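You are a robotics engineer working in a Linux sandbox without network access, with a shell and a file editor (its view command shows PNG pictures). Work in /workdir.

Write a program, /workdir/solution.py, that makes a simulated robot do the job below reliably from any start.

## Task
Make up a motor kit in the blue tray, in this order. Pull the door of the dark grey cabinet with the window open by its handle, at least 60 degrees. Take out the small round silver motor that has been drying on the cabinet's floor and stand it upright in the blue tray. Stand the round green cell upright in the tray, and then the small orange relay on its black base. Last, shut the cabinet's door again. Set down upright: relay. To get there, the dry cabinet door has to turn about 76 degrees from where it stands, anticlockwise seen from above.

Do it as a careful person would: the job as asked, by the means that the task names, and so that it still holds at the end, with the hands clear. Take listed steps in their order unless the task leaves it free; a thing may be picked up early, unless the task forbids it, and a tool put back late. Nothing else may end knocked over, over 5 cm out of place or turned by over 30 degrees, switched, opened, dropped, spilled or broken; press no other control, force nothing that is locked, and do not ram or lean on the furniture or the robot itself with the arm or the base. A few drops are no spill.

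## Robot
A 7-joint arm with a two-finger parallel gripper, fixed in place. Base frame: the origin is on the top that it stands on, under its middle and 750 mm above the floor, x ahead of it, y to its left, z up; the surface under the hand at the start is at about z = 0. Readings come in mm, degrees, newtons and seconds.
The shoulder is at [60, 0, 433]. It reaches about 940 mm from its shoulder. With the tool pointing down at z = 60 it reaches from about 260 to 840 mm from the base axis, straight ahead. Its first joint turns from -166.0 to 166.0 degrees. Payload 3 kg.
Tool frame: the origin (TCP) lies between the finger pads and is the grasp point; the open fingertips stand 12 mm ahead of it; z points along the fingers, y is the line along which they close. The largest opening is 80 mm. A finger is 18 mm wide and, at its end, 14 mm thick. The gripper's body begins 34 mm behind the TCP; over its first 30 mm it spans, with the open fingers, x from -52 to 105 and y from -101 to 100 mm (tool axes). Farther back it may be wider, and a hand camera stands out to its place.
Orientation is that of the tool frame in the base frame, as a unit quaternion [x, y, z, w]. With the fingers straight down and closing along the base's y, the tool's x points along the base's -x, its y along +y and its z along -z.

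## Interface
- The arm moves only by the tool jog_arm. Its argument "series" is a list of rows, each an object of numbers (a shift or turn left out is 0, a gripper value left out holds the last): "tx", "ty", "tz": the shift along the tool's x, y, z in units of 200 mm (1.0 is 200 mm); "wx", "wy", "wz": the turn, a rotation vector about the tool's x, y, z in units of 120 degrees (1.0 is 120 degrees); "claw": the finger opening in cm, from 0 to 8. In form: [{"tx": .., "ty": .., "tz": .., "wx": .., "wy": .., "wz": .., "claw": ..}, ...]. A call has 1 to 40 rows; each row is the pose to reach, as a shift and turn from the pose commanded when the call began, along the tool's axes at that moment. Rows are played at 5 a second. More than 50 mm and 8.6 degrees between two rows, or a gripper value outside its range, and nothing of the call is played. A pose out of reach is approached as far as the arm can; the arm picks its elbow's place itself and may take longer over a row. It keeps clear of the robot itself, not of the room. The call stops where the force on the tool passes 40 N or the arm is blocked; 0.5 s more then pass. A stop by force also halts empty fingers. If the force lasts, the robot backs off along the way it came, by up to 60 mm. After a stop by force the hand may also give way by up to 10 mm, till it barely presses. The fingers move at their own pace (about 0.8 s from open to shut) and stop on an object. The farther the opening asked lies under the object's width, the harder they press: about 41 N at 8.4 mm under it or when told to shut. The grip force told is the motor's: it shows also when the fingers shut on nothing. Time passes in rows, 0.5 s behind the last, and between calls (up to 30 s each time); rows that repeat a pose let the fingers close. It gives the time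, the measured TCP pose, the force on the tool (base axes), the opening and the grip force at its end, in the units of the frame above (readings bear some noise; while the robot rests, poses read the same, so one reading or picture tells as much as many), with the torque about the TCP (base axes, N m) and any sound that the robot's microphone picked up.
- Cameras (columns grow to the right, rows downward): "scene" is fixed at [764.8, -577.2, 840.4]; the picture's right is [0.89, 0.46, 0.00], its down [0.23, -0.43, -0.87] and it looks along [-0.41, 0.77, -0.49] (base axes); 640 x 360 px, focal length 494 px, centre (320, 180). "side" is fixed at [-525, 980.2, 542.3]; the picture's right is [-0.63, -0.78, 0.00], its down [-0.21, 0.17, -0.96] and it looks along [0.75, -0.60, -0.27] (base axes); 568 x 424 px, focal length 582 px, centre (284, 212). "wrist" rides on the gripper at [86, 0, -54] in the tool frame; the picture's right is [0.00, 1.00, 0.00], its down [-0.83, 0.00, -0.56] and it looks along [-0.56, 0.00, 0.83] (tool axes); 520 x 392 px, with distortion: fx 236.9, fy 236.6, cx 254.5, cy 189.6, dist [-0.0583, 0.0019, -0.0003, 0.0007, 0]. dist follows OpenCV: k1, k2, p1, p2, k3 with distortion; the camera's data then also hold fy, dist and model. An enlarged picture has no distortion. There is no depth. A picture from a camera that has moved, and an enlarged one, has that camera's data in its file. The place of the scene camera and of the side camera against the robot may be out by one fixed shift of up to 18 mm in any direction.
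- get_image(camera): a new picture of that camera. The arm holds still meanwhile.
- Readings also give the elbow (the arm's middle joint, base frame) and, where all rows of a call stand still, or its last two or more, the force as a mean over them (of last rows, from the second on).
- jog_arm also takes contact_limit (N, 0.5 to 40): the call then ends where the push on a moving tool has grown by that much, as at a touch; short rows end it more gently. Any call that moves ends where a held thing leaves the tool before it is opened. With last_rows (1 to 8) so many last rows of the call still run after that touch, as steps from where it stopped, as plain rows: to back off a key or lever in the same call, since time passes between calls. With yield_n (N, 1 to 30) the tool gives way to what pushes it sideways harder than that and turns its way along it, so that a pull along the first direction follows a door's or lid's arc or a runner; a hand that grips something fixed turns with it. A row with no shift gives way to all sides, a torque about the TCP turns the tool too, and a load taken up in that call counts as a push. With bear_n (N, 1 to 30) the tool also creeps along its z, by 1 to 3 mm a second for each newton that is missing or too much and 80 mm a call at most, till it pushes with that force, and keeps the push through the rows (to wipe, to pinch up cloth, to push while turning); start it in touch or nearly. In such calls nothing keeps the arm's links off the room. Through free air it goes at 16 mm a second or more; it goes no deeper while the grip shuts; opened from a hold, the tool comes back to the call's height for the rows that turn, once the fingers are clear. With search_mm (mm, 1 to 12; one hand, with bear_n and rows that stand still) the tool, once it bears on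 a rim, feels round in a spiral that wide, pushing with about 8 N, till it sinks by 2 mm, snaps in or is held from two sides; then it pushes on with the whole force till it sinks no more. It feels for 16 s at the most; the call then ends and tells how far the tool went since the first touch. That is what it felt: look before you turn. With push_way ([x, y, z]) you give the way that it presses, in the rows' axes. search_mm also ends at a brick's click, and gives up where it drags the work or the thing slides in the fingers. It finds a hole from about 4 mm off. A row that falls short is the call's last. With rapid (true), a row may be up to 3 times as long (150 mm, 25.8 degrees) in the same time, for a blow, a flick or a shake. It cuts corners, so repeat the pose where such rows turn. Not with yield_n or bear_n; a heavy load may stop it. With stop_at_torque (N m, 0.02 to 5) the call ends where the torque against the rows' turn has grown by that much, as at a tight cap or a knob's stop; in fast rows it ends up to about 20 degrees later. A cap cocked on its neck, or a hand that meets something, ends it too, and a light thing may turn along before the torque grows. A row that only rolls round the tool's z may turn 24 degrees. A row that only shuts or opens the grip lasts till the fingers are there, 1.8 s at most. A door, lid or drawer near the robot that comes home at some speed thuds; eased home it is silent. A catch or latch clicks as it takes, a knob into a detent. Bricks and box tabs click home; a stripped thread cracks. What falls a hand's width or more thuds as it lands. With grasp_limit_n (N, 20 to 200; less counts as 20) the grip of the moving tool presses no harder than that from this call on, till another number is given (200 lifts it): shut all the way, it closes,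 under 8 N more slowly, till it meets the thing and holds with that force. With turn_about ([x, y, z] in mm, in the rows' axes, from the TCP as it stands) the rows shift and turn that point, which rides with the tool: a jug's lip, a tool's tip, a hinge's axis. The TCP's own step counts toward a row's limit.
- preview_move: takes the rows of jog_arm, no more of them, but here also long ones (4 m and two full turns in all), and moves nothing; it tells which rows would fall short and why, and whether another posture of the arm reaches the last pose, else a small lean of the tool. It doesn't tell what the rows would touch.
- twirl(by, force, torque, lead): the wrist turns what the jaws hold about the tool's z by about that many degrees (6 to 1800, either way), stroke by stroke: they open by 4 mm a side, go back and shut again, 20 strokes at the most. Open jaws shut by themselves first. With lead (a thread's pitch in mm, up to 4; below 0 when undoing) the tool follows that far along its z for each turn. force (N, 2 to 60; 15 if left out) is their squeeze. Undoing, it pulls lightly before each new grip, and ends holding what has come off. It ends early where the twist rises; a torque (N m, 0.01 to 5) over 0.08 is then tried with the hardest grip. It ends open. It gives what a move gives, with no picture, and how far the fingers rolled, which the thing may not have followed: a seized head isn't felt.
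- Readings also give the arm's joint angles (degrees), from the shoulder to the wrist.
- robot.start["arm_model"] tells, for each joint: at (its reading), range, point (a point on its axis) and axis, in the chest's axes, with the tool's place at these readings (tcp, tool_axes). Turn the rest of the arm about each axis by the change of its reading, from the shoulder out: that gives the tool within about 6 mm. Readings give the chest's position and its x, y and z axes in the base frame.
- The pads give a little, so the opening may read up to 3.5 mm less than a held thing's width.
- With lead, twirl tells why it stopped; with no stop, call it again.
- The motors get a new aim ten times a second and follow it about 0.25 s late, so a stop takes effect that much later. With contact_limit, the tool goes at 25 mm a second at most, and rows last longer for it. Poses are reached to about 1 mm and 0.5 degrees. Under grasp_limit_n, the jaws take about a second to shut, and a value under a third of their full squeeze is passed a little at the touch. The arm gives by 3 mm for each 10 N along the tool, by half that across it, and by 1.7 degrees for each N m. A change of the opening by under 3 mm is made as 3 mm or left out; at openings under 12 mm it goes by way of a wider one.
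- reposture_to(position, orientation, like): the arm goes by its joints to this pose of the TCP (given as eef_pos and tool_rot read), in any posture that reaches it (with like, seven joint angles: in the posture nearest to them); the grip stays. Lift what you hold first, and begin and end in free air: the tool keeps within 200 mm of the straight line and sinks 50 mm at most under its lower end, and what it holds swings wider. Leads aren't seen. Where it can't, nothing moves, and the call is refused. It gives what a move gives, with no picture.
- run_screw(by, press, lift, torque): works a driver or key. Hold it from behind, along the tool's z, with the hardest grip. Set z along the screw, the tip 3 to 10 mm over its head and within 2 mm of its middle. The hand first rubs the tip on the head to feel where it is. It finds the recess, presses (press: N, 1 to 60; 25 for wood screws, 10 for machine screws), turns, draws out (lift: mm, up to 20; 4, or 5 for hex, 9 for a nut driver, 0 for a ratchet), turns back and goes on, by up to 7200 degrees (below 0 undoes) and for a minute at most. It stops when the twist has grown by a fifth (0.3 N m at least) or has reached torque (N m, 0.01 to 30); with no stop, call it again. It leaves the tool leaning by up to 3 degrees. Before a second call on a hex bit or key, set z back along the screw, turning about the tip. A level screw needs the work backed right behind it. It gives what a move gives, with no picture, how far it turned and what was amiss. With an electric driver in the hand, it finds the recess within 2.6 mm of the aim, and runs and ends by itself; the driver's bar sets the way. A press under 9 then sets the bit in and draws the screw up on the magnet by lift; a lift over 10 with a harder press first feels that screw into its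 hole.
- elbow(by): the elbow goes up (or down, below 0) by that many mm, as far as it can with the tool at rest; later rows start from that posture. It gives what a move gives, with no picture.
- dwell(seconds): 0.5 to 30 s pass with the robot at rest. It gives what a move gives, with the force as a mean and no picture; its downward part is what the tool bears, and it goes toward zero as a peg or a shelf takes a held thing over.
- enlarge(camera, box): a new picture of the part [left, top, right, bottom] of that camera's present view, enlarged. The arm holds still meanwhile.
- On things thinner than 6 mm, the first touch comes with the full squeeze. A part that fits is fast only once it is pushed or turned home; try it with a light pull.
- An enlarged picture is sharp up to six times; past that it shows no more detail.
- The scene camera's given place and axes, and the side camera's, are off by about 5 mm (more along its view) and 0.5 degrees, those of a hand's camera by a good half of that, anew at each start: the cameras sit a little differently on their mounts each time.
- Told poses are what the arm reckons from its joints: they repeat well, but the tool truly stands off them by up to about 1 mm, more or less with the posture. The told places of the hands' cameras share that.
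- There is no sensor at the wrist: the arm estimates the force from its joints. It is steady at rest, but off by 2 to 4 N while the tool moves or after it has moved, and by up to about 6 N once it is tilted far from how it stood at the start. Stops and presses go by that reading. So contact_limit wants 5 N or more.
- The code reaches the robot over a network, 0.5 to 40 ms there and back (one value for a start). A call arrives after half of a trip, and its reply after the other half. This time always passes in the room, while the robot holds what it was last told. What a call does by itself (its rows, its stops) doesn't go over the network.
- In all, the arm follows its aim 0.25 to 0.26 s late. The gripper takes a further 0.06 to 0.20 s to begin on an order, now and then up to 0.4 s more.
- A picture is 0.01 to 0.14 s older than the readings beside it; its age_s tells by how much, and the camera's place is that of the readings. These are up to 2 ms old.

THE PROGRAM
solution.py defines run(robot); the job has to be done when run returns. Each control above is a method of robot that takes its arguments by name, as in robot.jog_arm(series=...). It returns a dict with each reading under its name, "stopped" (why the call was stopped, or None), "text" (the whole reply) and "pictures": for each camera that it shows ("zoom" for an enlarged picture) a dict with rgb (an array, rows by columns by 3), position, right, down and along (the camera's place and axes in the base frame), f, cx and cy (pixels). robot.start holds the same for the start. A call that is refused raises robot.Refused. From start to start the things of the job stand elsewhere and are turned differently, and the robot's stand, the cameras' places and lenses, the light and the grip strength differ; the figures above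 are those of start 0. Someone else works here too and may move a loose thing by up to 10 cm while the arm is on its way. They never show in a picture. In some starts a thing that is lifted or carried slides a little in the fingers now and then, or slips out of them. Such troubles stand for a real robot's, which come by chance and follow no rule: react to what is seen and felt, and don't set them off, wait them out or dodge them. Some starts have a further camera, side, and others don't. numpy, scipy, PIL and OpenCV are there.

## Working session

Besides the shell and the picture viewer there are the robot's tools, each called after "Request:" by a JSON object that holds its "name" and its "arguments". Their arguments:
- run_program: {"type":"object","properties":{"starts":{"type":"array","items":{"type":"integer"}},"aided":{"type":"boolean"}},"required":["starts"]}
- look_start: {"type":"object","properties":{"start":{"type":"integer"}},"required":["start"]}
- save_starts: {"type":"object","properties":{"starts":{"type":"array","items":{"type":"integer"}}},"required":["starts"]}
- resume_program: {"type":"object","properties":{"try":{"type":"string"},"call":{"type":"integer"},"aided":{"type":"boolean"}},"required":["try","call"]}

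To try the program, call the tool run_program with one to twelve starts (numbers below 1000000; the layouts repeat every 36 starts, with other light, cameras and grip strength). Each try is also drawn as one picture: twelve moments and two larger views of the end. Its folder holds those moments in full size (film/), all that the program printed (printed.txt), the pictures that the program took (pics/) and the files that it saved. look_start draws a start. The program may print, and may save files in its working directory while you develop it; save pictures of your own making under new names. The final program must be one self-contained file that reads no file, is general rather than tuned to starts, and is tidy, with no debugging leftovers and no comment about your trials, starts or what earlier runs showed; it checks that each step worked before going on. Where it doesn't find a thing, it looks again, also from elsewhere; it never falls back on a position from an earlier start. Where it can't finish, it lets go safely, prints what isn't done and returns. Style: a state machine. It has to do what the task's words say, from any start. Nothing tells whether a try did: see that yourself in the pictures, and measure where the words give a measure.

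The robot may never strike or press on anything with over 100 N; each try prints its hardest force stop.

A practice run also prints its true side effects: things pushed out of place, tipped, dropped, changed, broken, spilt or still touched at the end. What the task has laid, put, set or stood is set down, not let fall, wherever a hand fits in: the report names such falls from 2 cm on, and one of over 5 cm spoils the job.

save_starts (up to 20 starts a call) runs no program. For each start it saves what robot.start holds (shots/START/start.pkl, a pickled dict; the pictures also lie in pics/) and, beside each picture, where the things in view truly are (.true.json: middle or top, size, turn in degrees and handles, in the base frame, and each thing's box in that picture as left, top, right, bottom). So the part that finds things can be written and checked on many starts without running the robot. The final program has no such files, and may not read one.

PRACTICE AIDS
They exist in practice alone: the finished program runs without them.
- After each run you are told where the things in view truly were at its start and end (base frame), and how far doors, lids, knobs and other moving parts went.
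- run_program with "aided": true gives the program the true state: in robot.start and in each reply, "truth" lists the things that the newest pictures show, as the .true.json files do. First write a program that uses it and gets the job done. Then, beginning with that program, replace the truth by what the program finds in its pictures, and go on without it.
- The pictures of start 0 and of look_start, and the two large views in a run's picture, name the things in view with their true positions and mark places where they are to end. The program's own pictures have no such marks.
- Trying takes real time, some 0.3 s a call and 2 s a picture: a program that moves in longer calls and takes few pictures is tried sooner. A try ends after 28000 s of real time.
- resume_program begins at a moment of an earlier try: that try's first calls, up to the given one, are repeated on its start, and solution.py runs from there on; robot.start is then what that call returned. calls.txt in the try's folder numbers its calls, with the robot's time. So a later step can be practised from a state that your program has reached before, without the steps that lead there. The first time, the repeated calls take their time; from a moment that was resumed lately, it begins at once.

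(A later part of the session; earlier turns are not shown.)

Request:
{"name": "run_program", "arguments": {"starts": [80,105,91,94,72,73,75,77,83,86,95,100]}}

```text
start 80: the program ran to its end; ended at 346 s after 133 calls; force stops 0; side effects: none; picture: runs/021_start80/film.png
truly, at the start (base frame, mm): dry cabinet door middle [671.0, -42.0, 250.0], turned to 0.0 degrees (shut 0.0, open 92.0); damp motor middle [710.0, 0.0, 125.0], turned 180.0 degrees; blue board tray top [531.0, -14.0, 3.0], turned -14.0 degrees; cell with a tab middle [266.0, 119.0, 25.0], turned 3.0 degrees; open relay middle [620.0, 137.0, 13.0], turned -27.0 degrees; circuit board middle [850.0, 25.0, 285.0], turned -90.0 degrees; wire spool middle [850.0, -125.0, 307.0], turned -90.0 degrees; blue board tray middle [531.0, -14.0, 15.0], turned -14.0 degrees; dry cabinet power switch middle [673.0, 95.0, 45.0], turned to -7.0 degrees (shut -7.0, open 7.0)
truly, at the end (base frame, mm): dry cabinet door middle [671.0, -42.0, 250.0], turned to 0.0 degrees (shut 0.0, open 92.0); damp motor middle [554.0, -23.0, 28.0], turned 106.0 degrees; blue board tray top [531.0, -14.0, 3.0], turned -14.0 degrees; cell with a tab middle [538.0, 16.0, 28.0], turned 91.0 degrees; open relay middle [486.0, -3.0, 16.0], turned 77.0 degrees; blue board tray middle [531.0, -14.0, 15.0], turned -14.0 degrees; dry cabinet power switch middle [673.0, 95.0, 45.0], turned to -7.0 degrees (shut -7.0, open 7.0); amplifier board middle [540.0, -160.0, 7.0], turned 180.0 degrees; salvage board middle [430.0, -160.0, 7.0], turned 180.0 degrees; dry cabinet middle [820.0, -45.0, 200.0], turned -90.0 degrees; sleeved cell pack middle [550.0, -260.0, 10.0], turned 180.0 degrees; power resistor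 middle [325.0, -160.0, 5.0], turned 176.0 degrees; washed board middle [430.0, -260.0, 1.0], turned 180.0 degrees; hot air station power switch middle [507.0, -383.0, 40.0], turned to -7.0 degrees (shut -7.0, open 7.0); hot air station heat knob middle [427.0, -379.0, 60.0], turned to 0.0 degrees (shut 0.0, open 120.0); test jig clamp lid middle [200.0, -233.0, 55.0], turned to -0.0 degrees (shut 0.0, open 100.0)
truly, parts that move: dry cabinet door turns from 0 (shut) to 92 (open) degrees: 0 at the start, 0 to 76.2 on the way, 0 at the end; dry cabinet power switch turns from -7 (shut) to 7 (open) degrees: -7 at the start, -7 to -7 on the way, -7 at the end; hot air station heat knob turns from 0 (shut) to 120 (open) degrees: 0 at the start, 0 to 0 on the way, 0 at the end; hot air station power switch turns from -7 (shut) to 7 (open) degrees: -7 at the start, -7 to -7 on the way, -7 at the end; test jig clamp lid turns from 0 (shut) to 100 (open) degrees: -0 at the start, -0 to -0 on the way, -0 at the end; power supply power switch turns from -7 (shut) to 7 (open) degrees: -7 at the start, -7 to -7 on the way, -7 at the end; power supply voltage knob turns from 0 (shut) to 180 (open) degrees: 0 at the start, 0 to 0 on the way, 0 at the end; soldering station heat knob turns from 0 (shut) to 120 (open) degrees: 0 at the start, 0 to 0 on the way, 0 at the end
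pick: the jaws shut to 0 mm, not to 16 mm
The kit stands in the tray and the door is shut.

start 105: the program ran to its end; ended at 317 s after 123 calls; force stops 0; side effects: none; picture: runs/021_start105/film.png
truly, at the start (base frame, mm): dry cabinet door middle [721.0, -42.0, 250.0], turned to 0.0 degrees (shut 0.0, open 92.0); damp motor middle [760.0, 0.0, 125.0], turned 180.0 degrees; blue board tray top [510.0, 56.0, 3.0], turned 177.0 degrees; cell with a tab middle [496.0, -95.0, 25.0], turned -174.0 degrees; open relay middle [245.0, 93.0, 13.0], turned 107.0 degrees; blue board tray middle [510.0, 56.0, 15.0], turned 177.0 degrees
truly, at the end (base frame, mm): dry cabinet door middle [721.0, -42.0, 250.0], turned to 0.0 degrees (shut 0.0, open 92.0); damp motor middle [535.0, 52.0, 28.0], turned 117.0 degrees; blue board tray top [510.0, 56.0, 3.0], turned 177.0 degrees; cell with a tab middle [487.0, 87.0, 28.0], turned -141.0 degrees; open relay middle [485.0, 27.0, 16.0], turned 74.0 degrees; blue board tray middle [510.0, 56.0, 15.0], turned 177.0 degrees; dry cabinet power switch middle [723.0, 95.0, 45.0], turned to -7.0 degrees (shut -7.0, open 7.0); amplifier board middle [590.0, -160.0, 7.0], turned 180.0 degrees; salvage board middle [480.0, -160.0, 7.0], turned 180.0 degrees; power resistor middle [375.0, -160.0, 5.0], turned 176.0 degrees; sleeved cell pack middle [600.0, -260.0, 10.0], turned 180.0 degrees; washed board middle [480.0, -260.0, 1.0], turned 180.0 degrees; dry cabinet middle [870.0, -45.0, 200.0], turned -90.0 degrees; test jig clamp lid middle [250.0, -233.0, 55.0], turned to -0.0 degrees (shut 0.0, open 100.0); test jig middle [250.0, -240.0, 20.0], turned 180.0 degrees
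truly, parts that move: dry cabinet door turns from 0 (shut) to 92 (open) degrees: 0 at the start, 0 to 75.9 on the way, 0 at the end; dry cabinet power switch turns from -7 (shut) to 7 (open) degrees: -7 at the start, -7 to -7 on the way, -7 at the end; test jig clamp lid turns from 0 (shut) to 100 (open) degrees: -0 at the start, -0 to -0 on the way, -0 at the end; hot air station heat knob turns from 0 (shut) to 120 (open) degrees: 0 at the start, 0 to 0 on the way, 0 at the end; hot air station power switch turns from -7 (shut) to 7 (open) degrees: -7 at the start, -7 to -7 on the way, -7 at the end; power supply power switch turns from -7 (shut) to 7 (open) degrees: -7 at the start, -7 to -7 on the way, -7 at the end; power supply voltage knob turns from 0 (shut) to 180 (open) degrees: 0 at the start, 0 to 0 on the way, 0 at the end; soldering station power switch turns from -7 (shut) to 7 (open) degrees: -7 at the start, -7 to -7 on the way, -7 at the end
The kit stands in the tray and the door is shut.

start 91: the program ran to its end; ended at 356 s after 147 calls; force stops 0; side effects: none; picture: runs/021_start91/film.png
truly, at the start (base frame, mm): dry cabinet door middle [515.0, -575.0, 250.0], turned to 0.0 degrees (shut 0.0, open 92.0); damp motor middle [573.0, -573.0, 125.0], turned 135.0 degrees; blue board tray top [528.0, -418.0, 3.0], turned 155.0 degrees; cell with a tab middle [301.0, -289.0, 25.0], turned 16.0 degrees; open relay middle [180.0, -216.0, 13.0], turned -99.0 degrees; hot air wand middle [53.0, -689.0, 225.0], turned 135.0 degrees; salvage board middle [262.0, -488.0, 7.0], turned 135.0 degrees; power resistor middle [187.0, -413.0, 5.0], turned 131.0 degrees; test jig clamp lid middle [47.0, -377.0, 55.0], turned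 to -0.0 degrees (shut 0.0, open 100.0); hot air station heat knob middle [105.0, -640.0, 60.0], turned to 0.0 degrees (shut 0.0, open 120.0); washed board middle [191.0, -559.0, 1.0], turned 135.0 degrees
truly, at the end (base frame, mm): dry cabinet door middle [515.0, -575.0, 250.0], turned to 0.0 degrees (shut 0.0, open 92.0); damp motor middle [519.0, -382.0, 28.0], turned 61.0 degrees; blue board tray top [528.0, -418.0, 3.0], turned 155.0 degrees; cell with a tab middle [494.0, -437.0, 28.0], turned 21.0 degrees; open relay middle [550.0, -428.0, 16.0], turned -24.0 degrees; blue board tray middle [528.0, -418.0, 15.0], turned 155.0 degrees; dry cabinet power switch middle [614.0, -480.0, 45.0], turned to -7.0 degrees (shut -7.0, open 7.0); amplifier board middle [339.0, -566.0, 7.0], turned 135.0 degrees; dry cabinet middle [619.0, -682.0, 200.0], turned -135.0 degrees; salvage board middle [262.0, -488.0, 7.0], turned 135.0 degrees; power resistor middle [187.0, -413.0, 5.0], turned 131.0 degrees
truly, parts that move: dry cabinet door turns from 0 (shut) to 92 (open) degrees: 0 at the start, 0 to 76 on the way, 0 at the end; test jig clamp lid turns from 0 (shut) to 100 (open) degrees: -0 at the start, -0 to -0 on the way, -0 at the end; hot air station heat knob turns from 0 (shut) to 120 (open) degrees: 0 at the start, 0 to 0 on the way, 0 at the end; dry cabinet power switch turns from -7 (shut) to 7 (open) degrees: -7 at the start, -7 to -7 on the way, -7 at the end; power supply power switch turns from -7 (shut) to 7 (open) degrees: -7 at the start, -7 to -7 on the way, -7 at the end; power supply voltage knob turns from 0 (shut) to 180 (open) degrees: 0 at the start, 0 to 0 on the way, 0 at the end; hot air station power switch turns from -7 (shut) to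 7 (open) degrees: -7 at the start, -7 to -7 on the way, -7 at the end; soldering station heat knob turns from 0 (shut) to 120 (open) degrees: 0 at the start, 0 to 0 on the way, 0 at the end
pick: the cell is no longer where it was
The kit stands in the tray and the door is shut.

start 94: the program ran to its end; ended at 316 s after 124 calls; force stops 0; side effects: none; picture: runs/021_start94/film.png
truly, at the start (base frame, mm): dry cabinet door middle [771.0, -42.0, 250.0], turned to 0.0 degrees (shut 0.0, open 92.0); damp motor middle [810.0, 0.0, 125.0], turned -180.0 degrees; blue board tray top [665.0, 72.0, 3.0], turned -57.0 degrees; cell with a tab middle [307.0, 78.0, 25.0], turned -93.0 degrees; open relay middle [378.0, -68.0, 13.0], turned -99.0 degrees
truly, at the end (base frame, mm): dry cabinet door middle [771.0, -42.0, 250.0], turned to 0.0 degrees (shut 0.0, open 92.0); damp motor middle [679.0, 54.0, 28.0], turned -171.0 degrees; blue board tray top [665.0, 72.0, 3.0], turned -57.0 degrees; cell with a tab middle [639.0, 56.0, 28.0], turned -155.0 degrees; open relay middle [639.0, 112.0, 16.0], turned -72.0 degrees; blue board tray middle [665.0, 72.0, 15.0], turned -57.0 degrees; dry cabinet power switch middle [773.0, 95.0, 45.0], turned to -7.0 degrees (shut -7.0, open 7.0); amplifier board middle [640.0, -160.0, 7.0], turned 180.0 degrees; salvage board middle [530.0, -160.0, 7.0], turned 180.0 degrees; dry cabinet middle [920.0, -45.0, 200.0], turned -90.0 degrees; circuit board middle [950.0, 25.0, 285.0], turned -90.0 degrees; power resistor middle [425.0, -160.0, 5.0], turned 176.0 degrees; sleeved cell pack middle [650.0, -260.0, 10.0], turned 180.0 degrees; washed board middle [530.0, -260.0, 1.0], turned 180.0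 degrees; wire spool middle [950.0, -125.0, 307.0], turned -90.0 degrees
truly, parts that move: dry cabinet door turns from 0 (shut) to 92 (open) degrees: 0 at the start, 0 to 76.6 on the way, 0 at the end; dry cabinet power switch turns from -7 (shut) to 7 (open) degrees: -7 at the start, -7 to -7 on the way, -7 at the end; hot air station heat knob turns from 0 (shut) to 120 (open) degrees: 0 at the start, 0 to 0 on the way, 0 at the end; test jig clamp lid turns from 0 (shut) to 100 (open) degrees: -0 at the start, -0 to -0 on the way, -0 at the end; soldering station power switch turns from -7 (shut) to 7 (open) degrees: -7 at the start, -7 to -7 on the way, -7 at the end
The kit stands in the tray and the door is shut.

start 72: the program ran to its end; ended at 319 s after 127 calls; force stops 0; side effects: none; picture: runs/021_start72/film.png
truly, at the start (base frame, mm): dry cabinet door middle [504.0, 445.0, 250.0], turned to 0.0 degrees (shut 0.0, open 92.0); damp motor middle [502.0, 502.0, 125.0], turned -135.0 degrees; blue board tray top [368.0, 460.0, 3.0], turned -132.0 degrees; cell with a tab middle [345.0, 320.0, 25.0], turned -153.0 degrees; open relay middle [412.0, 278.0, 13.0], turned 63.0 degrees; hot air wand middle [619.0, -18.0, 225.0], turned -135.0 degrees; hot air wand lead middle [587.0, -73.0, 119.0]; hot air station heat knob middle [569.0, 34.0, 60.0], turned to 0.0 degrees (shut 0.0, open 120.0); soldering iron middle [802.0, 164.0, 223.0], turned -135.0 degrees; hot air station middle [654.0, -10.0, 100.0], turned -135.0 degrees; power supply power switch middle [439.0, -103.0, 40.0], turned to -7.0 degrees (shut -7.0, open 7.0); test jig clamp lid middle [306.0, -23.0, 55.0], turned to -0.0 degrees (shut 0.0, open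 100.0); hot air station power switch middle [629.0, 88.0, 40.0], turned to -7.0 degrees (shut -7.0, open 7.0); power supply voltage knob middle [388.0, -147.0, 52.0], turned to 0.0 degrees (shut 0.0, open 180.0); hot air station plug middle [726.0, -168.0, 125.0], turned -135.0 degrees; power supply middle [456.0, -209.0, 65.0], turned -135.0 degrees
truly, at the end (base frame, mm): dry cabinet door middle [504.0, 445.0, 250.0], turned to 0.0 degrees (shut 0.0, open 92.0); damp motor middle [372.0, 462.0, 28.0], turned -147.0 degrees; blue board tray top [368.0, 460.0, 3.0], turned -132.0 degrees; cell with a tab middle [375.0, 424.0, 28.0], turned 128.0 degrees; open relay middle [331.0, 464.0, 16.0], turned 63.0 degrees; blue board tray middle [368.0, 460.0, 15.0], turned -132.0 degrees; dry cabinet power switch middle [409.0, 543.0, 45.0], turned to -7.0 degrees (shut -7.0, open 7.0); amplifier board middle [495.0, 269.0, 7.0], turned -135.0 degrees; dry cabinet middle [612.0, 548.0, 200.0], turned -45.0 degrees; salvage board middle [417.0, 191.0, 7.0], turned -135.0 degrees; sleeved cell pack middle [573.0, 205.0, 10.0], turned -135.0 degrees; power resistor middle [342.0, 117.0, 5.0], turned -139.0 degrees; washed board middle [488.0, 120.0, 1.0], turned -135.0 degrees
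truly, parts that move: dry cabinet door turns from 0 (shut) to 92 (open) degrees: 0 at the start, 0 to 76.4 on the way, 0 at the end; hot air station heat knob turns from 0 (shut) to 120 (open) degrees: 0 at the start, 0 to 0 on the way, 0 at the end; power supply power switch turns from -7 (shut) to 7 (open) degrees: -7 at the start, -7 to -7 on the way, -7 at the end; test jig clamp lid turns from 0 (shut) to 100 (open) degrees: -0 at the start, -0 to -0 on the way, -0 at the end; hot air station power switch turns from -7 (shut) to 7 (open) degrees: -7 at the start, -7 to -7 on the way, -7 at the end; power supply voltage knob turns from 0 (shut) to 180 (open) degrees: 0 at the start, 0 to 0 on the way, 0 at the end; dry cabinet power switch turns from -7 (shut) to 7 (open) degrees: -7 at the start, -7 to -7 on the way, -7 at the end; soldering station heat knob turns from 0 (shut) to 120 (open) degrees: 0 at the start, 0 to 0 on the way, 0 at the end
The kit stands in the tray and the door is shut.

start 73: the program ran to its end; ended at 313 s after 130 calls; force stops 0; side effects: none; picture: runs/021_start73/film.png
truly, at the start (base frame, mm): dry cabinet door middle [504.0, 445.0, 250.0], turned to 0.0 degrees (shut 0.0, open 92.0); damp motor middle [502.0, 502.0, 125.0], turned -135.0 degrees; blue board tray top [333.0, 443.0, 3.0], turned 34.0 degrees; cell with a tab middle [195.0, 250.0, 25.0], turned 77.0 degrees; open relay middle [236.0, 344.0, 13.0], turned -102.0 degrees; wire spool middle [689.0, 513.0, 307.0], turned -45.0 degrees; circuit board middle [583.0, 619.0, 285.0], turned -45.0 degrees; dry cabinet middle [612.0, 548.0, 200.0], turned -45.0 degrees; amplifier board middle [495.0, 269.0, 7.0], turned -135.0 degrees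; dry cabinet power switch middle [409.0, 543.0, 45.0], turned to -7.0 degrees (shut -7.0, open 7.0); blue board tray middle [333.0, 443.0, 15.0], turned 34.0 degrees; salvage board middle [417.0, 191.0, 7.0], turned -135.0 degrees; sleeved cell pack middle [573.0, 205.0, 10.0], turned -135.0 degrees; hot air wand middle [619.0, -18.0, 225.0], turned -135.0 degrees; soldering iron middle [802.0, 164.0, 223.0], turned -135.0 degrees; washed board middle [488.0, 120.0, 1.0], turned -135.0 degrees
truly, at the end (base frame, mm): dry cabinet door middle [504.0, 445.0, 250.0], turned to 0.0 degrees (shut 0.0, open 92.0); damp motor middle [317.0, 431.0, 28.0], turned -143.0 degrees; blue board tray top [333.0, 444.0, 3.0], turned 34.0 degrees; cell with a tab middle [350.0, 418.0, 28.0], turned 47.0 degrees; open relay middle [371.0, 469.0, 16.0], turned -130.0 degrees; blue board tray middle [333.0, 444.0, 15.0], turned 34.0 degrees; dry cabinet power switch middle [409.0, 543.0, 45.0], turned to -7.0 degrees (shut -7.0, open 7.0); amplifier board middle [495.0, 269.0, 7.0], turned -135.0 degrees; salvage board middle [417.0, 191.0, 7.0], turned -135.0 degrees; dry cabinet middle [612.0, 548.0, 200.0], turned -45.0 degrees; power resistor middle [342.0, 117.0, 5.0], turned -139.0 degrees; sleeved cell pack middle [573.0, 205.0, 10.0], turned -135.0 degrees; washed board middle [488.0, 120.0, 1.0], turned -135.0 degrees; wire spool middle [689.0, 513.0, 307.0], turned -45.0 degrees
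truly, parts that move: dry cabinet door turns from 0 (shut) to 92 (open) degrees: 0 at the start, 0 to 76.1 on the way, 0 at the end; dry cabinet power switch turns from -7 (shut) to 7 (open) degrees: -7 at the start, -7 to -7 on the way, -7 at the end; hot air station heat knob turns from 0 (shut) to 120 (open) degrees: 0 at the start, 0 to 0 on the way, 0 at the end; test jig clamp lid turns from 0 (shut) to 100 (open) degrees: -0 at the start, -0 to -0 on the way, -0 at the end; power supply power switch turns from -7 (shut) to 7 (open) degrees: -7 at the start, -7 to -7 on the way, -7 at the end; power supply voltage knob turns from 0 (shut) to 180 (open) degrees: 0 at the start, 0 to 0 on the way, 0 at the end; hot air station power switch turns from -7 (shut) to 7 (open) degrees: -7 at the start, -7 to -7 on the way, -7 at the end; soldering station heat knob turns from 0 (shut) to 120 (open) degrees: 0 at the start, 0 to 0 on the way, 0 at the end
pick: the motor is no longer where it was
The kit stands in the tray and the door is shut.

start 75: the program ran to its end; ended at 311 s after 125 calls; force stops 0; side effects: none; picture: runs/021_start75/film.png
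truly, at the start (base frame, mm): dry cabinet door middle [539.0, 480.0, 250.0], turned to 0.0 degrees (shut 0.0, open 92.0); damp motor middle [537.0, 538.0, 125.0], turned -135.0 degrees; blue board tray top [281.0, 245.0, 3.0], turned 129.0 degrees; cell with a tab middle [440.0, 310.0, 25.0], turned -36.0 degrees; open relay middle [242.0, 375.0, 13.0], turned 157.0 degrees; blue board tray middle [281.0, 245.0, 15.0], turned 129.0 degrees; power resistor middle [378.0, 152.0, 5.0], turned -139.0 degrees; hot air wand middle [654.0, 18.0, 225.0], turned -135.0 degrees; test jig clamp lid middle [342.0, 12.0, 55.0], turned to -0.0 degrees (shut 0.0, open 100.0); salvage board middle [453.0, 226.0, 7.0], turned -135.0 degrees; test jig middle [346.0, 7.0, 20.0], turned -135.0 degrees; washed board middle [523.0, 156.0, 1.0], turned -135.0 degrees; amplifier board middle [530.0, 304.0, 7.0], turned -135.0 degrees; hot air station heat knob middle [605.0, 70.0, 60.0], turned to 0.0 degrees (shut 0.0, open 120.0)
truly, at the end (base frame, mm): dry cabinet door middle [539.0, 480.0, 250.0], turned to 0.0 degrees (shut 0.0, open 92.0); damp motor middle [267.0, 263.0, 28.0], turned 144.0 degrees; blue board tray top [282.0, 245.0, 3.0], turned 129.0 degrees; cell with a tab middle [309.0, 209.0, 28.0], turned -41.0 degrees; open relay middle [256.0, 225.0, 16.0], turned 39.0 degrees; blue board tray middle [282.0, 245.0, 15.0], turned 129.0 degrees; power resistor middle [378.0, 152.0, 5.0], turned -139.0 degrees; salvage board middle [453.0, 226.0, 7.0], turned -135.0 degrees; test jig clamp lid middle [342.0, 12.0, 55.0], turned to -0.0 degrees (shut 0.0, open 100.0); amplifier board middle [530.0, 304.0, 7.0], turned -135.0 degrees; test jig middle [346.0, 7.0,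 20.0], turned -135.0 degrees; washed board middle [523.0, 156.0, 1.0], turned -135.0 degrees; sleeved cell pack middle [608.0, 241.0, 10.0], turned -135.0 degrees; dry cabinet power switch middle [444.0, 579.0, 45.0], turned to -7.0 degrees (shut -7.0, open 7.0); hot air station heat knob middle [605.0, 70.0, 60.0], turned to 0.0 degrees (shut 0.0, open 120.0); power supply power switch middle [474.0, -68.0, 40.0], turned to -7.0 degrees (shut -7.0, open 7.0)
truly, parts that move: dry cabinet door turns from 0 (shut) to 92 (open) degrees: 0 at the start, 0 to 76 on the way, 0 at the end; test jig clamp lid turns from 0 (shut) to 100 (open) degrees: -0 at the start, -0 to -0 on the way, -0 at the end; hot air station heat knob turns from 0 (shut) to 120 (open) degrees: 0 at the start, 0 to 0 on the way, 0 at the end; dry cabinet power switch turns from -7 (shut) to 7 (open) degrees: -7 at the start, -7 to -7 on the way, -7 at the end; power supply power switch turns from -7 (shut) to 7 (open) degrees: -7 at the start, -7 to -7 on the way, -7 at the end; power supply voltage knob turns from 0 (shut) to 180 (open) degrees: 0 at the start, 0 to 0 on the way, 0 at the end; hot air station power switch turns from -7 (shut) to 7 (open) degrees: -7 at the start, -7 to -7 on the way, -7 at the end; soldering station heat knob turns from 0 (shut) to 120 (open) degrees: 0 at the start, 0 to 0 on the way, 0 at the end
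The kit stands in the tray and the door is shut.

start 77: the program ran to its end; ended at 325 s after 126 calls; force stops 0; side effects: none; picture: runs/021_start77/film.png
truly, at the start (base frame, mm): dry cabinet door middle [671.0, -42.0, 250.0], turned to 0.0 degrees (shut 0.0, open 92.0); damp motor middle [710.0, 0.0, 125.0], turned 180.0 degrees; blue board tray top [537.0, 79.0, 3.0], turned 55.0 degrees; cell with a tab middle [623.0, -101.0, 25.0], turned -112.0 degrees; open relay middle [276.0, 100.0, 13.0], turned 79.0 degrees; hot air wand middle [425.0, -450.0, 225.0], turned -180.0 degrees; hot air wand lead middle [363.0, -467.0, 119.0]
truly, at the end (base frame, mm): dry cabinet door middle [671.0, -42.0, 250.0], turned to 0.0 degrees (shut 0.0, open 92.0); damp motor middle [531.0, 48.0, 28.0], turned 124.0 degrees; blue board tray top [537.0, 79.0, 3.0], turned 55.0 degrees; cell with a tab middle [499.0, 77.0, 28.0], turned -108.0 degrees; open relay middle [549.0, 97.0, 16.0], turned 54.0 degrees; blue board tray middle [537.0, 79.0, 15.0], turned 55.0 degrees; dry cabinet power switch middle [673.0, 95.0, 45.0], turned to -7.0 degrees (shut -7.0, open 7.0); amplifier board middle [540.0, -160.0, 7.0], turned 180.0 degrees; salvage board middle [430.0, -160.0, 7.0], turned 180.0 degrees; dry cabinet middle [820.0, -45.0, 200.0], turned -90.0 degrees; power resistor middle [325.0, -160.0, 5.0], turned 176.0 degrees; circuit board middle [850.0, 25.0, 285.0], turned -90.0 degrees; sleeved cell pack middle [550.0, -260.0, 10.0], turned 180.0 degrees; washed board middle [430.0, -260.0, 1.0], turned 180.0 degrees
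truly, parts that move: dry cabinet door turns from 0 (shut) to 92 (open) degrees: 0 at the start, 0 to 76.3 on the way, 0 at the end; dry cabinet power switch turns from -7 (shut) to 7 (open) degrees: -7 at the start, -7 to -7 on the way, -7 at the end; hot air station heat knob turns from 0 (shut) to 120 (open) degrees: 0 at the start, 0 to 0 on the way, 0 at the end; test jig clamp lid turns from 0 (shut) to 100 (open) degrees: -0 at the start, -0 to -0 on the way, -0 at the end; power supply power switch turns from -7 (shut) to 7 (open) degrees: -7 at the start, -7 to -7 on the way, -7 at the end; power supply voltage knob turns from 0 (shut) to 180 (open) degrees: 0 at the start, 0 to 0 on the way, 0 at the end; hot air station power switch turns from -7 (shut) to 7 (open) degrees: -7 at the start, -7 to -7 on the way, -7 at the end; soldering station heat knob turns from 0 (shut) to 120 (open) degrees: 0 at the start, 0 to 0 on the way, 0 at the end
The kit stands in the tray and the door is shut.

start 83: the program ran to its end; ended at 333 s after 133 calls; force stops 0; side effects: none; picture: runs/021_start83/film.png
truly, at the start (base frame, mm): dry cabinet door middle [721.0, -42.0, 250.0], turned to 0.0 degrees (shut 0.0, open 92.0); damp motor middle [760.0, 0.0, 125.0], turned 180.0 degrees; blue board tray top [610.0, 58.0, 3.0], turned -22.0 degrees; cell with a tab middle [459.0, 34.0, 25.0], turned -109.0 degrees; open relay middle [265.0, 122.0, 13.0], turned -170.0 degrees
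truly, at the end (base frame, mm): dry cabinet door middle [721.0, -42.0, 250.0], turned to 0.0 degrees (shut 0.0, open 92.0); damp motor middle [611.0, 57.0, 28.0], turned 148.0 degrees; blue board tray top [610.0, 58.0, 3.0], turned -22.0 degrees; cell with a tab middle [577.0, 39.0, 28.0], turned -86.0 degrees; open relay middle [654.0, 40.0, 16.0], turned -22.0 degrees; blue board tray middle [610.0, 58.0, 15.0], turned -22.0 degrees; dry cabinet power switch middle [723.0, 95.0, 45.0], turned to -7.0 degrees (shut -7.0, open 7.0); amplifier board middle [590.0, -160.0, 7.0], turned 180.0 degrees; salvage board middle [480.0, -160.0, 7.0], turned 180.0 degrees; dry cabinet middle [870.0, -45.0, 200.0], turned -90.0 degrees; circuit board middle [900.0, 25.0, 285.0], turned -90.0 degrees; power resistor middle [375.0, -160.0, 5.0], turned 176.0 degrees; sleeved cell pack middle [600.0, -260.0, 10.0], turned 180.0 degrees; washed board middle [480.0, -260.0, 1.0], turned 180.0 degrees; wire spool middle [900.0, -125.0, 307.0], turned -90.0 degrees
truly, parts that move: dry cabinet door turns from 0 (shut) to 92 (open) degrees: 0 at the start, 0 to 76.2 on the way, 0 at the end; dry cabinet power switch turns from -7 (shut) to 7 (open) degrees: -7 at the start, -7 to -7 on the way, -7 at the end; hot air station heat knob turns from 0 (shut) to 120 (open) degrees: 0 at the start, 0 to 0 on the way, 0 at the end; test jig clamp lid turns from 0 (shut) to 100 (open) degrees: -0 at the start, -0 to -0 on the way, -0 at the end; hot air station power switch turns from -7 (shut) to 7 (open) degrees: -7 at the start, -7 to -7 on the way, -7 at the end; power supply power switch turns from -7 (shut) to 7 (open) degrees: -7 at the start, -7 to -7 on the way, -7 at the end; power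 supply voltage knob turns from 0 (shut) to 180 (open) degrees: 0 at the start, 0 to 0 on the way, 0 at the end; soldering station heat knob turns from 0 (shut) to 120 (open) degrees: 0 at the start, 0 to 0 on the way, 0 at the end
The kit stands in the tray and the door is shut.

start 86: the program ran to its end; ended at 311 s after 121 calls; force stops 0; side effects: none; picture: runs/021_start86/film.png
truly, at the start (base frame, mm): dry cabinet door middle [771.0, -42.0, 250.0], turned to 0.0 degrees (shut 0.0, open 92.0); damp motor middle [810.0, 0.0, 125.0], turned -180.0 degrees; blue board tray top [662.0, 37.0, 3.0], turned -89.0 degrees; cell with a tab middle [315.0, 48.0, 25.0], turned -28.0 degrees; open relay middle [406.0, 125.0, 13.0], turned 92.0 degrees; hot air wand middle [525.0, -450.0, 225.0], turned -180.0 degrees; hot air wand lead middle [464.0, -467.0, 119.0]; black meter probe middle [132.0, -450.0, 170.0], turned -179.0 degrees; test jig clamp lid middle [300.0, -233.0, 55.0], turned to -0.0 degrees (shut 0.0, open 100.0); power supply power switch middle [337.0, -383.0, 40.0], turned to -7.0 degrees (shut -7.0, open 7.0); hot air station heat knob middle [527.0, -378.0, 60.0], turned to 0.0 degrees (shut 0.0, open 120.0); power supply voltage knob middle [270.0, -378.0, 52.0], turned to 0.0 degrees (shut 0.0, open 180.0); power supply middle [275.0, -470.0, 65.0], turned -180.0 degrees; test jig middle [300.0, -240.0, 20.0], turned 180.0 degrees; hot air station middle [555.0, -470.0, 100.0], turned -180.0 degrees
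truly, at the end (base frame, mm): dry cabinet door middle [771.0, -42.0, 250.0], turned to 0.0 degrees (shut 0.0, open 92.0); damp motor middle [664.0, 15.0, 28.0], turned 142.0 degrees; blue board tray top [662.0, 37.0, 3.0], turned -89.0 degrees; cell with a tab middle [632.0, 59.0, 28.0], turned 106.0 degrees; open relay middle [693.0, 59.0, 16.0], turned 15.0 degrees; blue board tray middle [662.0, 37.0, 15.0], turned -89.0 degrees; dry cabinet power switch middle [773.0, 95.0, 45.0], turned to -7.0 degrees (shut -7.0, open 7.0); amplifier board middle [640.0, -160.0, 7.0], turned 180.0 degrees; salvage board middle [530.0, -160.0, 7.0], turned 180.0 degrees; dry cabinet middle [920.0, -45.0, 200.0], turned -90.0 degrees; sleeved cell pack middle [650.0, -260.0, 10.0], turned 180.0 degrees; power resistor middle [425.0, -160.0, 5.0], turned 176.0 degrees; washed board middle [530.0, -260.0, 1.0], turned 180.0 degrees; wire spool middle [950.0, -125.0, 307.0], turned -90.0 degrees; hot air station power switch middle [607.0, -383.0, 40.0], turned to -7.0 degrees (shut -7.0, open 7.0); hot air station heat knob middle [527.0, -378.0, 60.0], turned to 0.0 degrees (shut 0.0, open 120.0)
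truly, parts that move: dry cabinet door turns from 0 (shut) to 92 (open) degrees: 0 at the start, 0 to 76 on the way, 0 at the end; test jig clamp lid turns from 0 (shut) to 100 (open) degrees: -0 at the start, -0 to -0 on the way, -0 at the end; power supply power switch turns from -7 (shut) to 7 (open) degrees: -7 at the start, -7 to -7 on the way, -7 at the end; hot air station heat knob turns from 0 (shut) to 120 (open) degrees: 0 at the start, 0 to 0 on the way, 0 at the end; power supply voltage knob turns from 0 (shut) to 180 (open) degrees: 0 at the start, 0 to 0 on the way, 0 at the end; dry cabinet power switch turns from -7 (shut) to 7 (open) degrees: -7 at the start, -7 to -7 on the way, -7 at the end; hot air station power switch turns from -7 (shut) to 7 (open) degrees: -7 at the start, -7 to -7 on the way, -7 at the end; soldering station heat knob turns from 0 (shut) to 120 (open) degrees: 0 at the start, 0 to 0 on the way, 0 at the end
The kit stands in the tray and the door is shut.

start 95: the program ran to its end; ended at 413 s after 159 calls; force stops 0; side effects: none; picture: runs/021_start95/film.png
truly, at the start (base frame, mm): dry cabinet door middle [504.0, 445.0, 250.0], turned to 0.0 degrees (shut 0.0, open 92.0); damp motor middle [502.0, 502.0, 125.0], turned -135.0 degrees; blue board tray top [384.0, 371.0, 3.0], turned 49.0 degrees; cell with a tab middle [395.0, 84.0, 25.0], turned 171.0 degrees; open relay middle [165.0, 269.0, 13.0], turned -103.0 degrees; circuit board middle [583.0, 619.0, 285.0], turned -45.0 degrees
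truly, at the end (base frame, mm): dry cabinet door middle [504.0, 445.0, 250.0], turned to 0.0 degrees (shut 0.0, open 92.0); damp motor middle [346.0, 373.0, 28.0], turned 144.0 degrees; blue board tray top [384.0, 372.0, 3.0], turned 49.0 degrees; cell with a tab middle [392.0, 334.0, 28.0], turned -48.0 degrees; open relay middle [400.0, 388.0, 16.0], turned -99.0 degrees; blue board tray middle [384.0, 372.0, 15.0], turned 49.0 degrees; dry cabinet power switch middle [409.0, 543.0, 45.0], turned to -7.0 degrees (shut -7.0, open 7.0); amplifier board middle [495.0, 269.0, 7.0], turned -135.0 degrees; salvage board middle [417.0, 191.0, 7.0], turned -135.0 degrees; dry cabinet middle [612.0, 548.0, 200.0], turned -45.0 degrees; sleeved cell pack middle [573.0, 205.0, 10.0], turned -135.0 degrees; circuit board middle [583.0, 619.0, 285.0], turned -45.0 degrees; power resistor middle [342.0, 117.0, 5.0], turned -139.0 degrees; washed board middle [488.0, 120.0, 1.0], turned -135.0 degrees; wire spool middle [689.0, 513.0, 307.0], turned -45.0 degrees; hot air station power switch middle [629.0, 88.0, 40.0], turned to -7.0 degrees (shut -7.0, open 7.0)
truly, parts that move: dry cabinet door turns from 0 (shut) to 92 (open) degrees: 0 at the start, 0 to 67.8 on the way, 0 at the end; dry cabinet power switch turns from -7 (shut) to 7 (open) degrees: -7 at the start, -7 to -7 on the way, -7 at the end; hot air station heat knob turns from 0 (shut) to 120 (open) degrees: 0 at the start, 0 to 0 on the way, 0 at the end; test jig clamp lid turns from 0 (shut) to 100 (open) degrees: -0 at the start, -0 to -0 on the way, -0 at the end; hot air station power switch turns from -7 (shut) to 7 (open) degrees: -7 at the start, -7 to -7 on the way, -7 at the end; soldering station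 heat knob turns from 0 (shut) to 120 (open) degrees: 0 at the start, 0 to 0 on the way, 0 at the end; soldering station power switch turns from -7 (shut) to 7 (open) degrees: -7 at the start, -7 to -7 on the way, -7 at the end; power supply power switch turns from -7 (shut) to 7 (open) degrees: -7 at the start, -7 to -7 on the way, -7 at the end
pick: the motor is no longer where it was
pick: the hand was stopped (its way is out of reach)
The kit stands in the tray and the door is shut.

start 100: the program ran to its end; ended at 363 s after 140 calls; force stops 0; side effects: none; picture: runs/021_start100/film.png
truly, at the start (base frame, mm): dry cabinet door middle [539.0, 480.0, 250.0], turned to 0.0 degrees (shut 0.0, open 92.0); damp motor middle [537.0, 538.0, 125.0], turned -135.0 degrees; blue board tray top [430.0, 482.0, 3.0], turned -52.0 degrees; cell with a tab middle [242.0, 126.0, 25.0], turned 130.0 degrees; open relay middle [368.0, 273.0, 13.0], turned -98.0 degrees; hot air wand middle [654.0, 18.0, 225.0], turned -135.0 degrees; hot air wand lead middle [623.0, -38.0, 119.0]; hot air station heat knob middle [605.0, 70.0, 60.0], turned to 0.0 degrees (shut 0.0, open 120.0); test jig clamp lid middle [342.0, 12.0, 55.0], turned to -0.0 degrees (shut 0.0, open 100.0); soldering iron middle [838.0, 199.0, 223.0], turned -135.0 degrees; power supply power switch middle [474.0, -68.0, 40.0], turned to -7.0 degrees (shut -7.0, open 7.0); hot air station middle [689.0, 25.0, 100.0], turned -135.0 degrees; black meter probe middle [376.0, -260.0, 170.0], turned -134.0 degrees; power supply voltage knob middle [423.0, -112.0, 52.0], turned to 0.0 degrees (shut 0.0, open 180.0); hot air station power switch middle [665.0, 123.0, 40.0], turned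 to -7.0 degrees (shut -7.0, open 7.0); test jig middle [346.0, 7.0, 20.0], turned -135.0 degrees
truly, at the end (base frame, mm): dry cabinet door middle [539.0, 480.0, 250.0], turned to 0.0 degrees (shut 0.0, open 92.0); damp motor middle [456.0, 501.0, 28.0], turned 164.0 degrees; blue board tray top [430.0, 483.0, 3.0], turned -52.0 degrees; cell with a tab middle [417.0, 500.0, 28.0], turned -103.0 degrees; open relay middle [423.0, 446.0, 16.0], turned -129.0 degrees; blue board tray middle [430.0, 483.0, 15.0], turned -52.0 degrees; dry cabinet power switch middle [444.0, 579.0, 45.0], turned to -7.0 degrees (shut -7.0, open 7.0); amplifier board middle [530.0, 304.0, 7.0], turned -135.0 degrees; dry cabinet middle [647.0, 583.0, 200.0], turned -45.0 degrees; salvage board middle [453.0, 226.0, 7.0], turned -135.0 degrees; circuit board middle [619.0, 654.0, 285.0], turned -45.0 degrees; sleeved cell pack middle [608.0, 241.0, 10.0], turned -135.0 degrees; wire spool middle [725.0, 548.0, 307.0], turned -45.0 degrees; power resistor middle [378.0, 152.0, 5.0], turned -139.0 degrees; washed board middle [523.0, 156.0, 1.0], turned -135.0 degrees; hot air station power switch middle [665.0, 123.0, 40.0], turned to -7.0 degrees (shut -7.0, open 7.0)
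truly, parts that move: dry cabinet door turns from 0 (shut) to 92 (open) degrees: 0 at the start, 0 to 84.1 on the way, 0 at the end; hot air station heat knob turns from 0 (shut) to 120 (open) degrees: 0 at the start, 0 to 0 on the way, 0 at the end; test jig clamp lid turns from 0 (shut) to 100 (open) degrees: -0 at the start, -0 to -0 on the way, -0 at the end; power supply power switch turns from -7 (shut) to 7 (open) degrees: -7 at the start, -7 to -7 on the way, -7 at the end; power supply voltage knob turns from 0 (shut) to 180 (open) degrees: 0 at the start, 0 to 0 on the way, 0 at the end; hot air station power switch turns from -7 (shut) to 7 (open) degrees: -7 at the start, -7 to -7 on the way, -7 at the end; dry cabinet power switch turns from -7 (shut) to 7 (open) degrees: -7 at the start, -7 to -7 on the way, -7 at the end; soldering station heat knob turns from 0 (shut) to 120 (open) degrees: 0 at the start, 0 to 0 on the way, 0 at the end
pick: the motor is no longer where it was
The kit stands in the tray and the door is shut.
```

```bash
cd /workdir; cp solution.py old/solution_021.py; ls runs/021_start80; ls runs/021_start80/pics | head -50; cat runs/021_start80/printed.txt; sed -n 1,3p runs/021_start80/calls.txt | cut -c1-300
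```

```text
calls.txt
film
film.png
pics
printed.txt
solution.py
000_scene.json
000_scene.png
000_side.json
000_side.png
000_wrist.json
000_wrist.png
003_wrist.json
003_wrist.png
007_wrist.json
007_wrist.png
011_wrist.json
011_wrist.png
014_wrist.json
014_wrist.png
044_wrist.json
044_wrist.png
048_wrist.json
048_wrist.png
054_wrist.json
054_wrist.png
064_wrist.json
064_wrist.png
068_wrist.json
068_wrist.png
074_wrist.json
074_wrist.png
082_wrist.json
082_wrist.png
090_wrist.json
090_wrist.png
093_wrist.json
093_wrist.png
096_wrist.json
096_wrist.png
103_wrist.json
103_wrist.png
108_wrist.json
108_wrist.png
115_wrist.json
115_wrist.png
123_wrist.json
123_wrist.png
157_wrist.json
157_wrist.png
161_wrist.json
161_wrist.png
pick: the jaws shut to 0 mm, not to 16 mm
The kit stands in the tray and the door is shut.
1 20.7 s reposture_to
2 20.7 s get_image
3 41.3 s reposture_to
```

View /workdir/runs/021_start95/film.png

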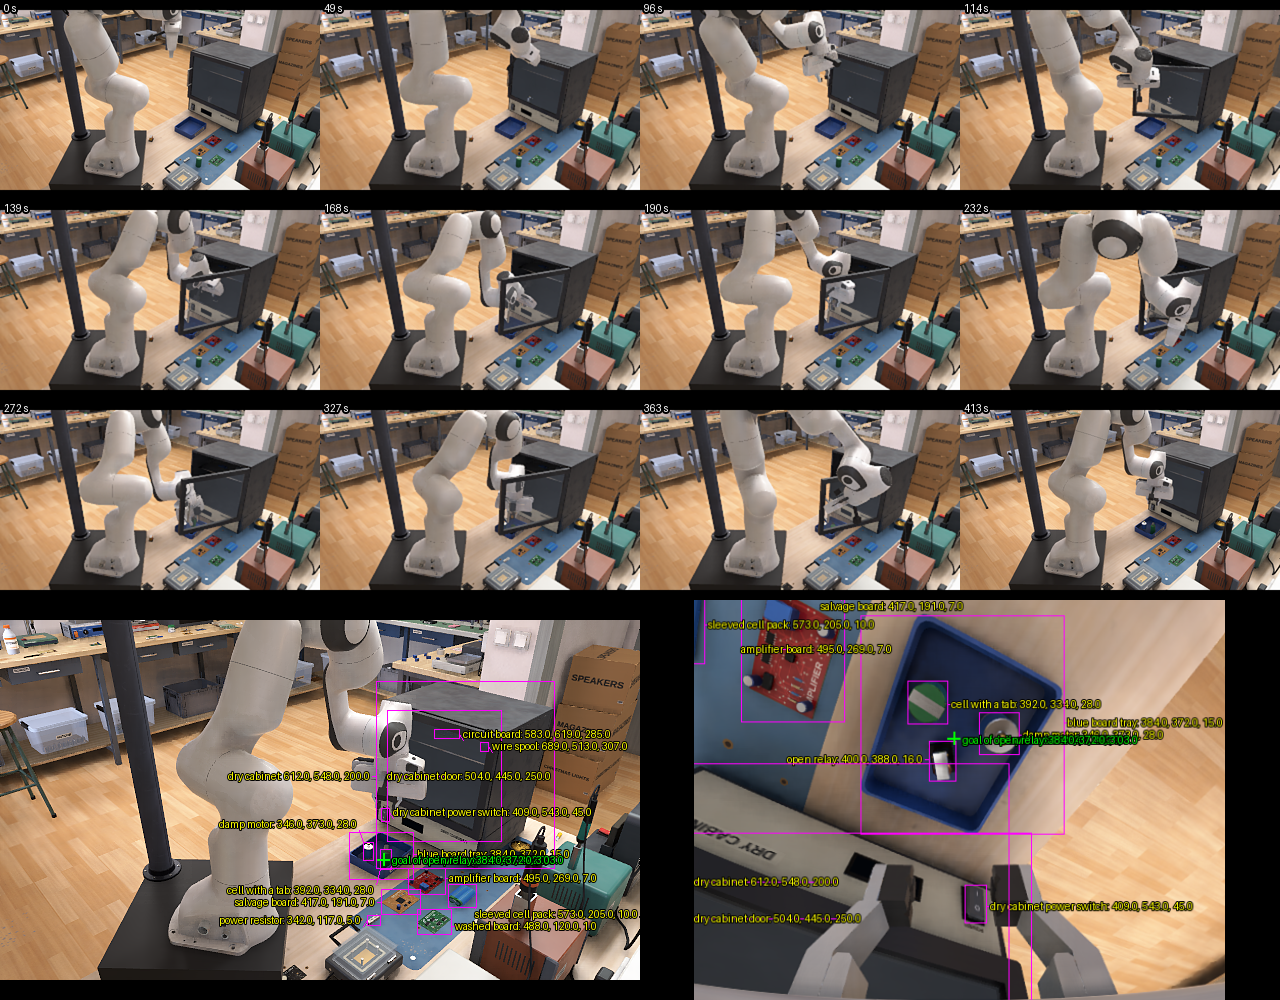

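```bash
cd /workdir && cat > dev/ends.py <<'EOF'
import sys,glob,cv2,numpy as np
ims=[]
for d in sorted(glob.glob('/workdir/runs/%s_start*'%sys.argv[1]),key=lambda d:int(d.split('start')[-1])):
    f=sorted(glob.glob(d+'/pics/*_wrist.png'))[-1]; im=cv2.imread(f)[20:270,90:430].copy()
    cv2.putText(im,d.split('start')[-1],(4,20),0,.7,(0,255,255),2); ims.append(im)
while len(ims)%4: ims.append(ims[0]*0)
cv2.imwrite('/workdir/dev/a.png',np.vstack([np.hstack(ims[k:k+4]) for k in range(0,len(ims),4)]))
EOF
python dev/ends.py 021; python - <<'EOF'
import numpy as np
D={80:((531,-14,-14),(554,-23),(538,16),(486,-3)),105:((510,56,177),(535,52),(487,87),(485,27)),91:((528,-418,155),(519,-382),(494,-437),(550,-428)),94:((665,72,-57),(679,54),(639,56),(639,112)),72:((368,460,-132),(372,462),(375,424),(331,464)),73:((333,444,34),(317,431),(350,418),(371,469)),75:((282,245,129),(267,263),(309,209),(256,225)),77:((537,79,55),(531,48),(499,77),(549,97)),83:((610,58,-22),(611,57),(577,39),(654,40)),86:((662,37,-89),(664,15),(632,59),(693,59)),95:((384,372,49),(346,373),(392,334),(400,388)),100:((430,483,-52),(456,501),(417,500),(423,446))}
for n,(t,*P) in D.items():
    a=np.radians(t[2]); R=np.array([[np.cos(a),-np.sin(a)],[np.sin(a),np.cos(a)]]); print(n,((np.array(P)-t[:2])@R).round().tolist())
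EOF
```

```text
80 [[24.0, -3.0], [-0.0, 31.0], [-46.0, -0.0]]
105 [[-25.0, 3.0], [25.0, -30.0], [23.0, 30.0]]
91 [[23.0, -29.0], [23.0, 32.0], [-24.0, -0.0]]
94 [[23.0, 2.0], [-1.0, -31.0], [-48.0, -0.0]]
72 [[-4.0, 2.0], [22.0, 29.0], [22.0, -30.0]]
73 [[-21.0, -2.0], [-0.0, -31.0], [45.0, -1.0]]
75 [[23.0, 0.0], [-45.0, 2.0], [1.0, 33.0]]
77 [[-29.0, -13.0], [-23.0, 30.0], [22.0, 0.0]]
83 [[1.0, -1.0], [-23.0, -30.0], [48.0, -0.0]]
86 [[22.0, 2.0], [-23.0, -30.0], [-21.0, 31.0]]
95 [[-24.0, 29.0], [-23.0, -31.0], [23.0, -2.0]]
100 [[2.0, 32.0], [-21.0, 0.0], [25.0, -28.0]]
```

View /workdir/dev/a.png

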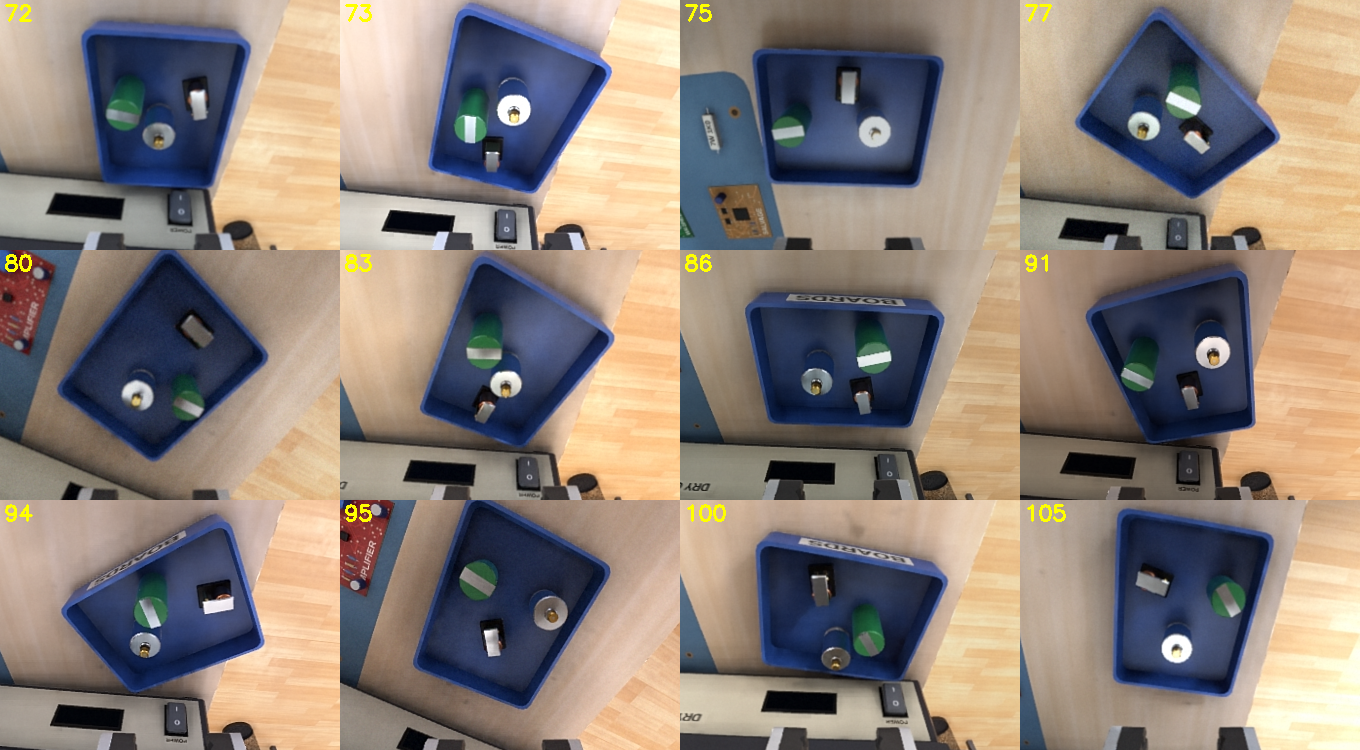

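```bash
cd /workdir && cat > dev/strip.py <<'EOF'
import sys,glob,cv2,numpy as np
# strip.py run_dir from to [cols]  -> montage of the program's pictures
d=sys.argv[1]; a,b=int(sys.argv[2]),int(sys.argv[3]); c=int(sys.argv[4]) if len(sys.argv)>4 else 4
F=sorted(f for f in glob.glob('/workdir/runs/%s/pics/*.png'%d) if 'wrist' in f or 'zoom' in f)[a:b]
ims=[]
for k,f in enumerate(F):
    im=cv2.resize(cv2.imread(f),(340,256),interpolation=cv2.INTER_AREA); cv2.putText(im,'%d %s'%(a+k,f.split('/')[-1][:-4]),(4,16),0,.5,(0,255,255),2); ims.append(im)
while len(ims)%c: ims.append(ims[0]*0)
cv2.imwrite(sys.argv[5] if len(sys.argv)>5 else '/workdir/dev/a.png',np.vstack([np.hstack(ims[k:k+c]) for k in range(0,len(ims),c)]))
EOF
python dev/strip.py 021_start80 13 17 4 /tmp/s1.png; python dev/strip.py 021_start77 6 14 4 /tmp/s2.png; python dev/strip.py 021_start95 15 19 4 /tmp/s3.png; python -c "
import cv2,numpy as np
cv2.imwrite('/workdir/dev/a.png',np.vstack([cv2.imread('/tmp/s%d.png'%k) for k in (1,2,3)]))"; ls runs/021_start95/pics | grep png | tr '\n' ' '
```

```text
000_scene.png 000_side.png 000_wrist.png 003_wrist.png 008_wrist.png 013_wrist.png 016_wrist.png 042_wrist.png 046_wrist.png 049_wrist.png 051_wrist.png 052_zoom.png 062_wrist.png 071_wrist.png 079_wrist.png 088_wrist.png 094_wrist.png 100_wrist.png 119_wrist.png 127_wrist.png 131_wrist.png 137_wrist.png 144_wrist.png 153_wrist.png 184_wrist.png 188_wrist.png 
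```

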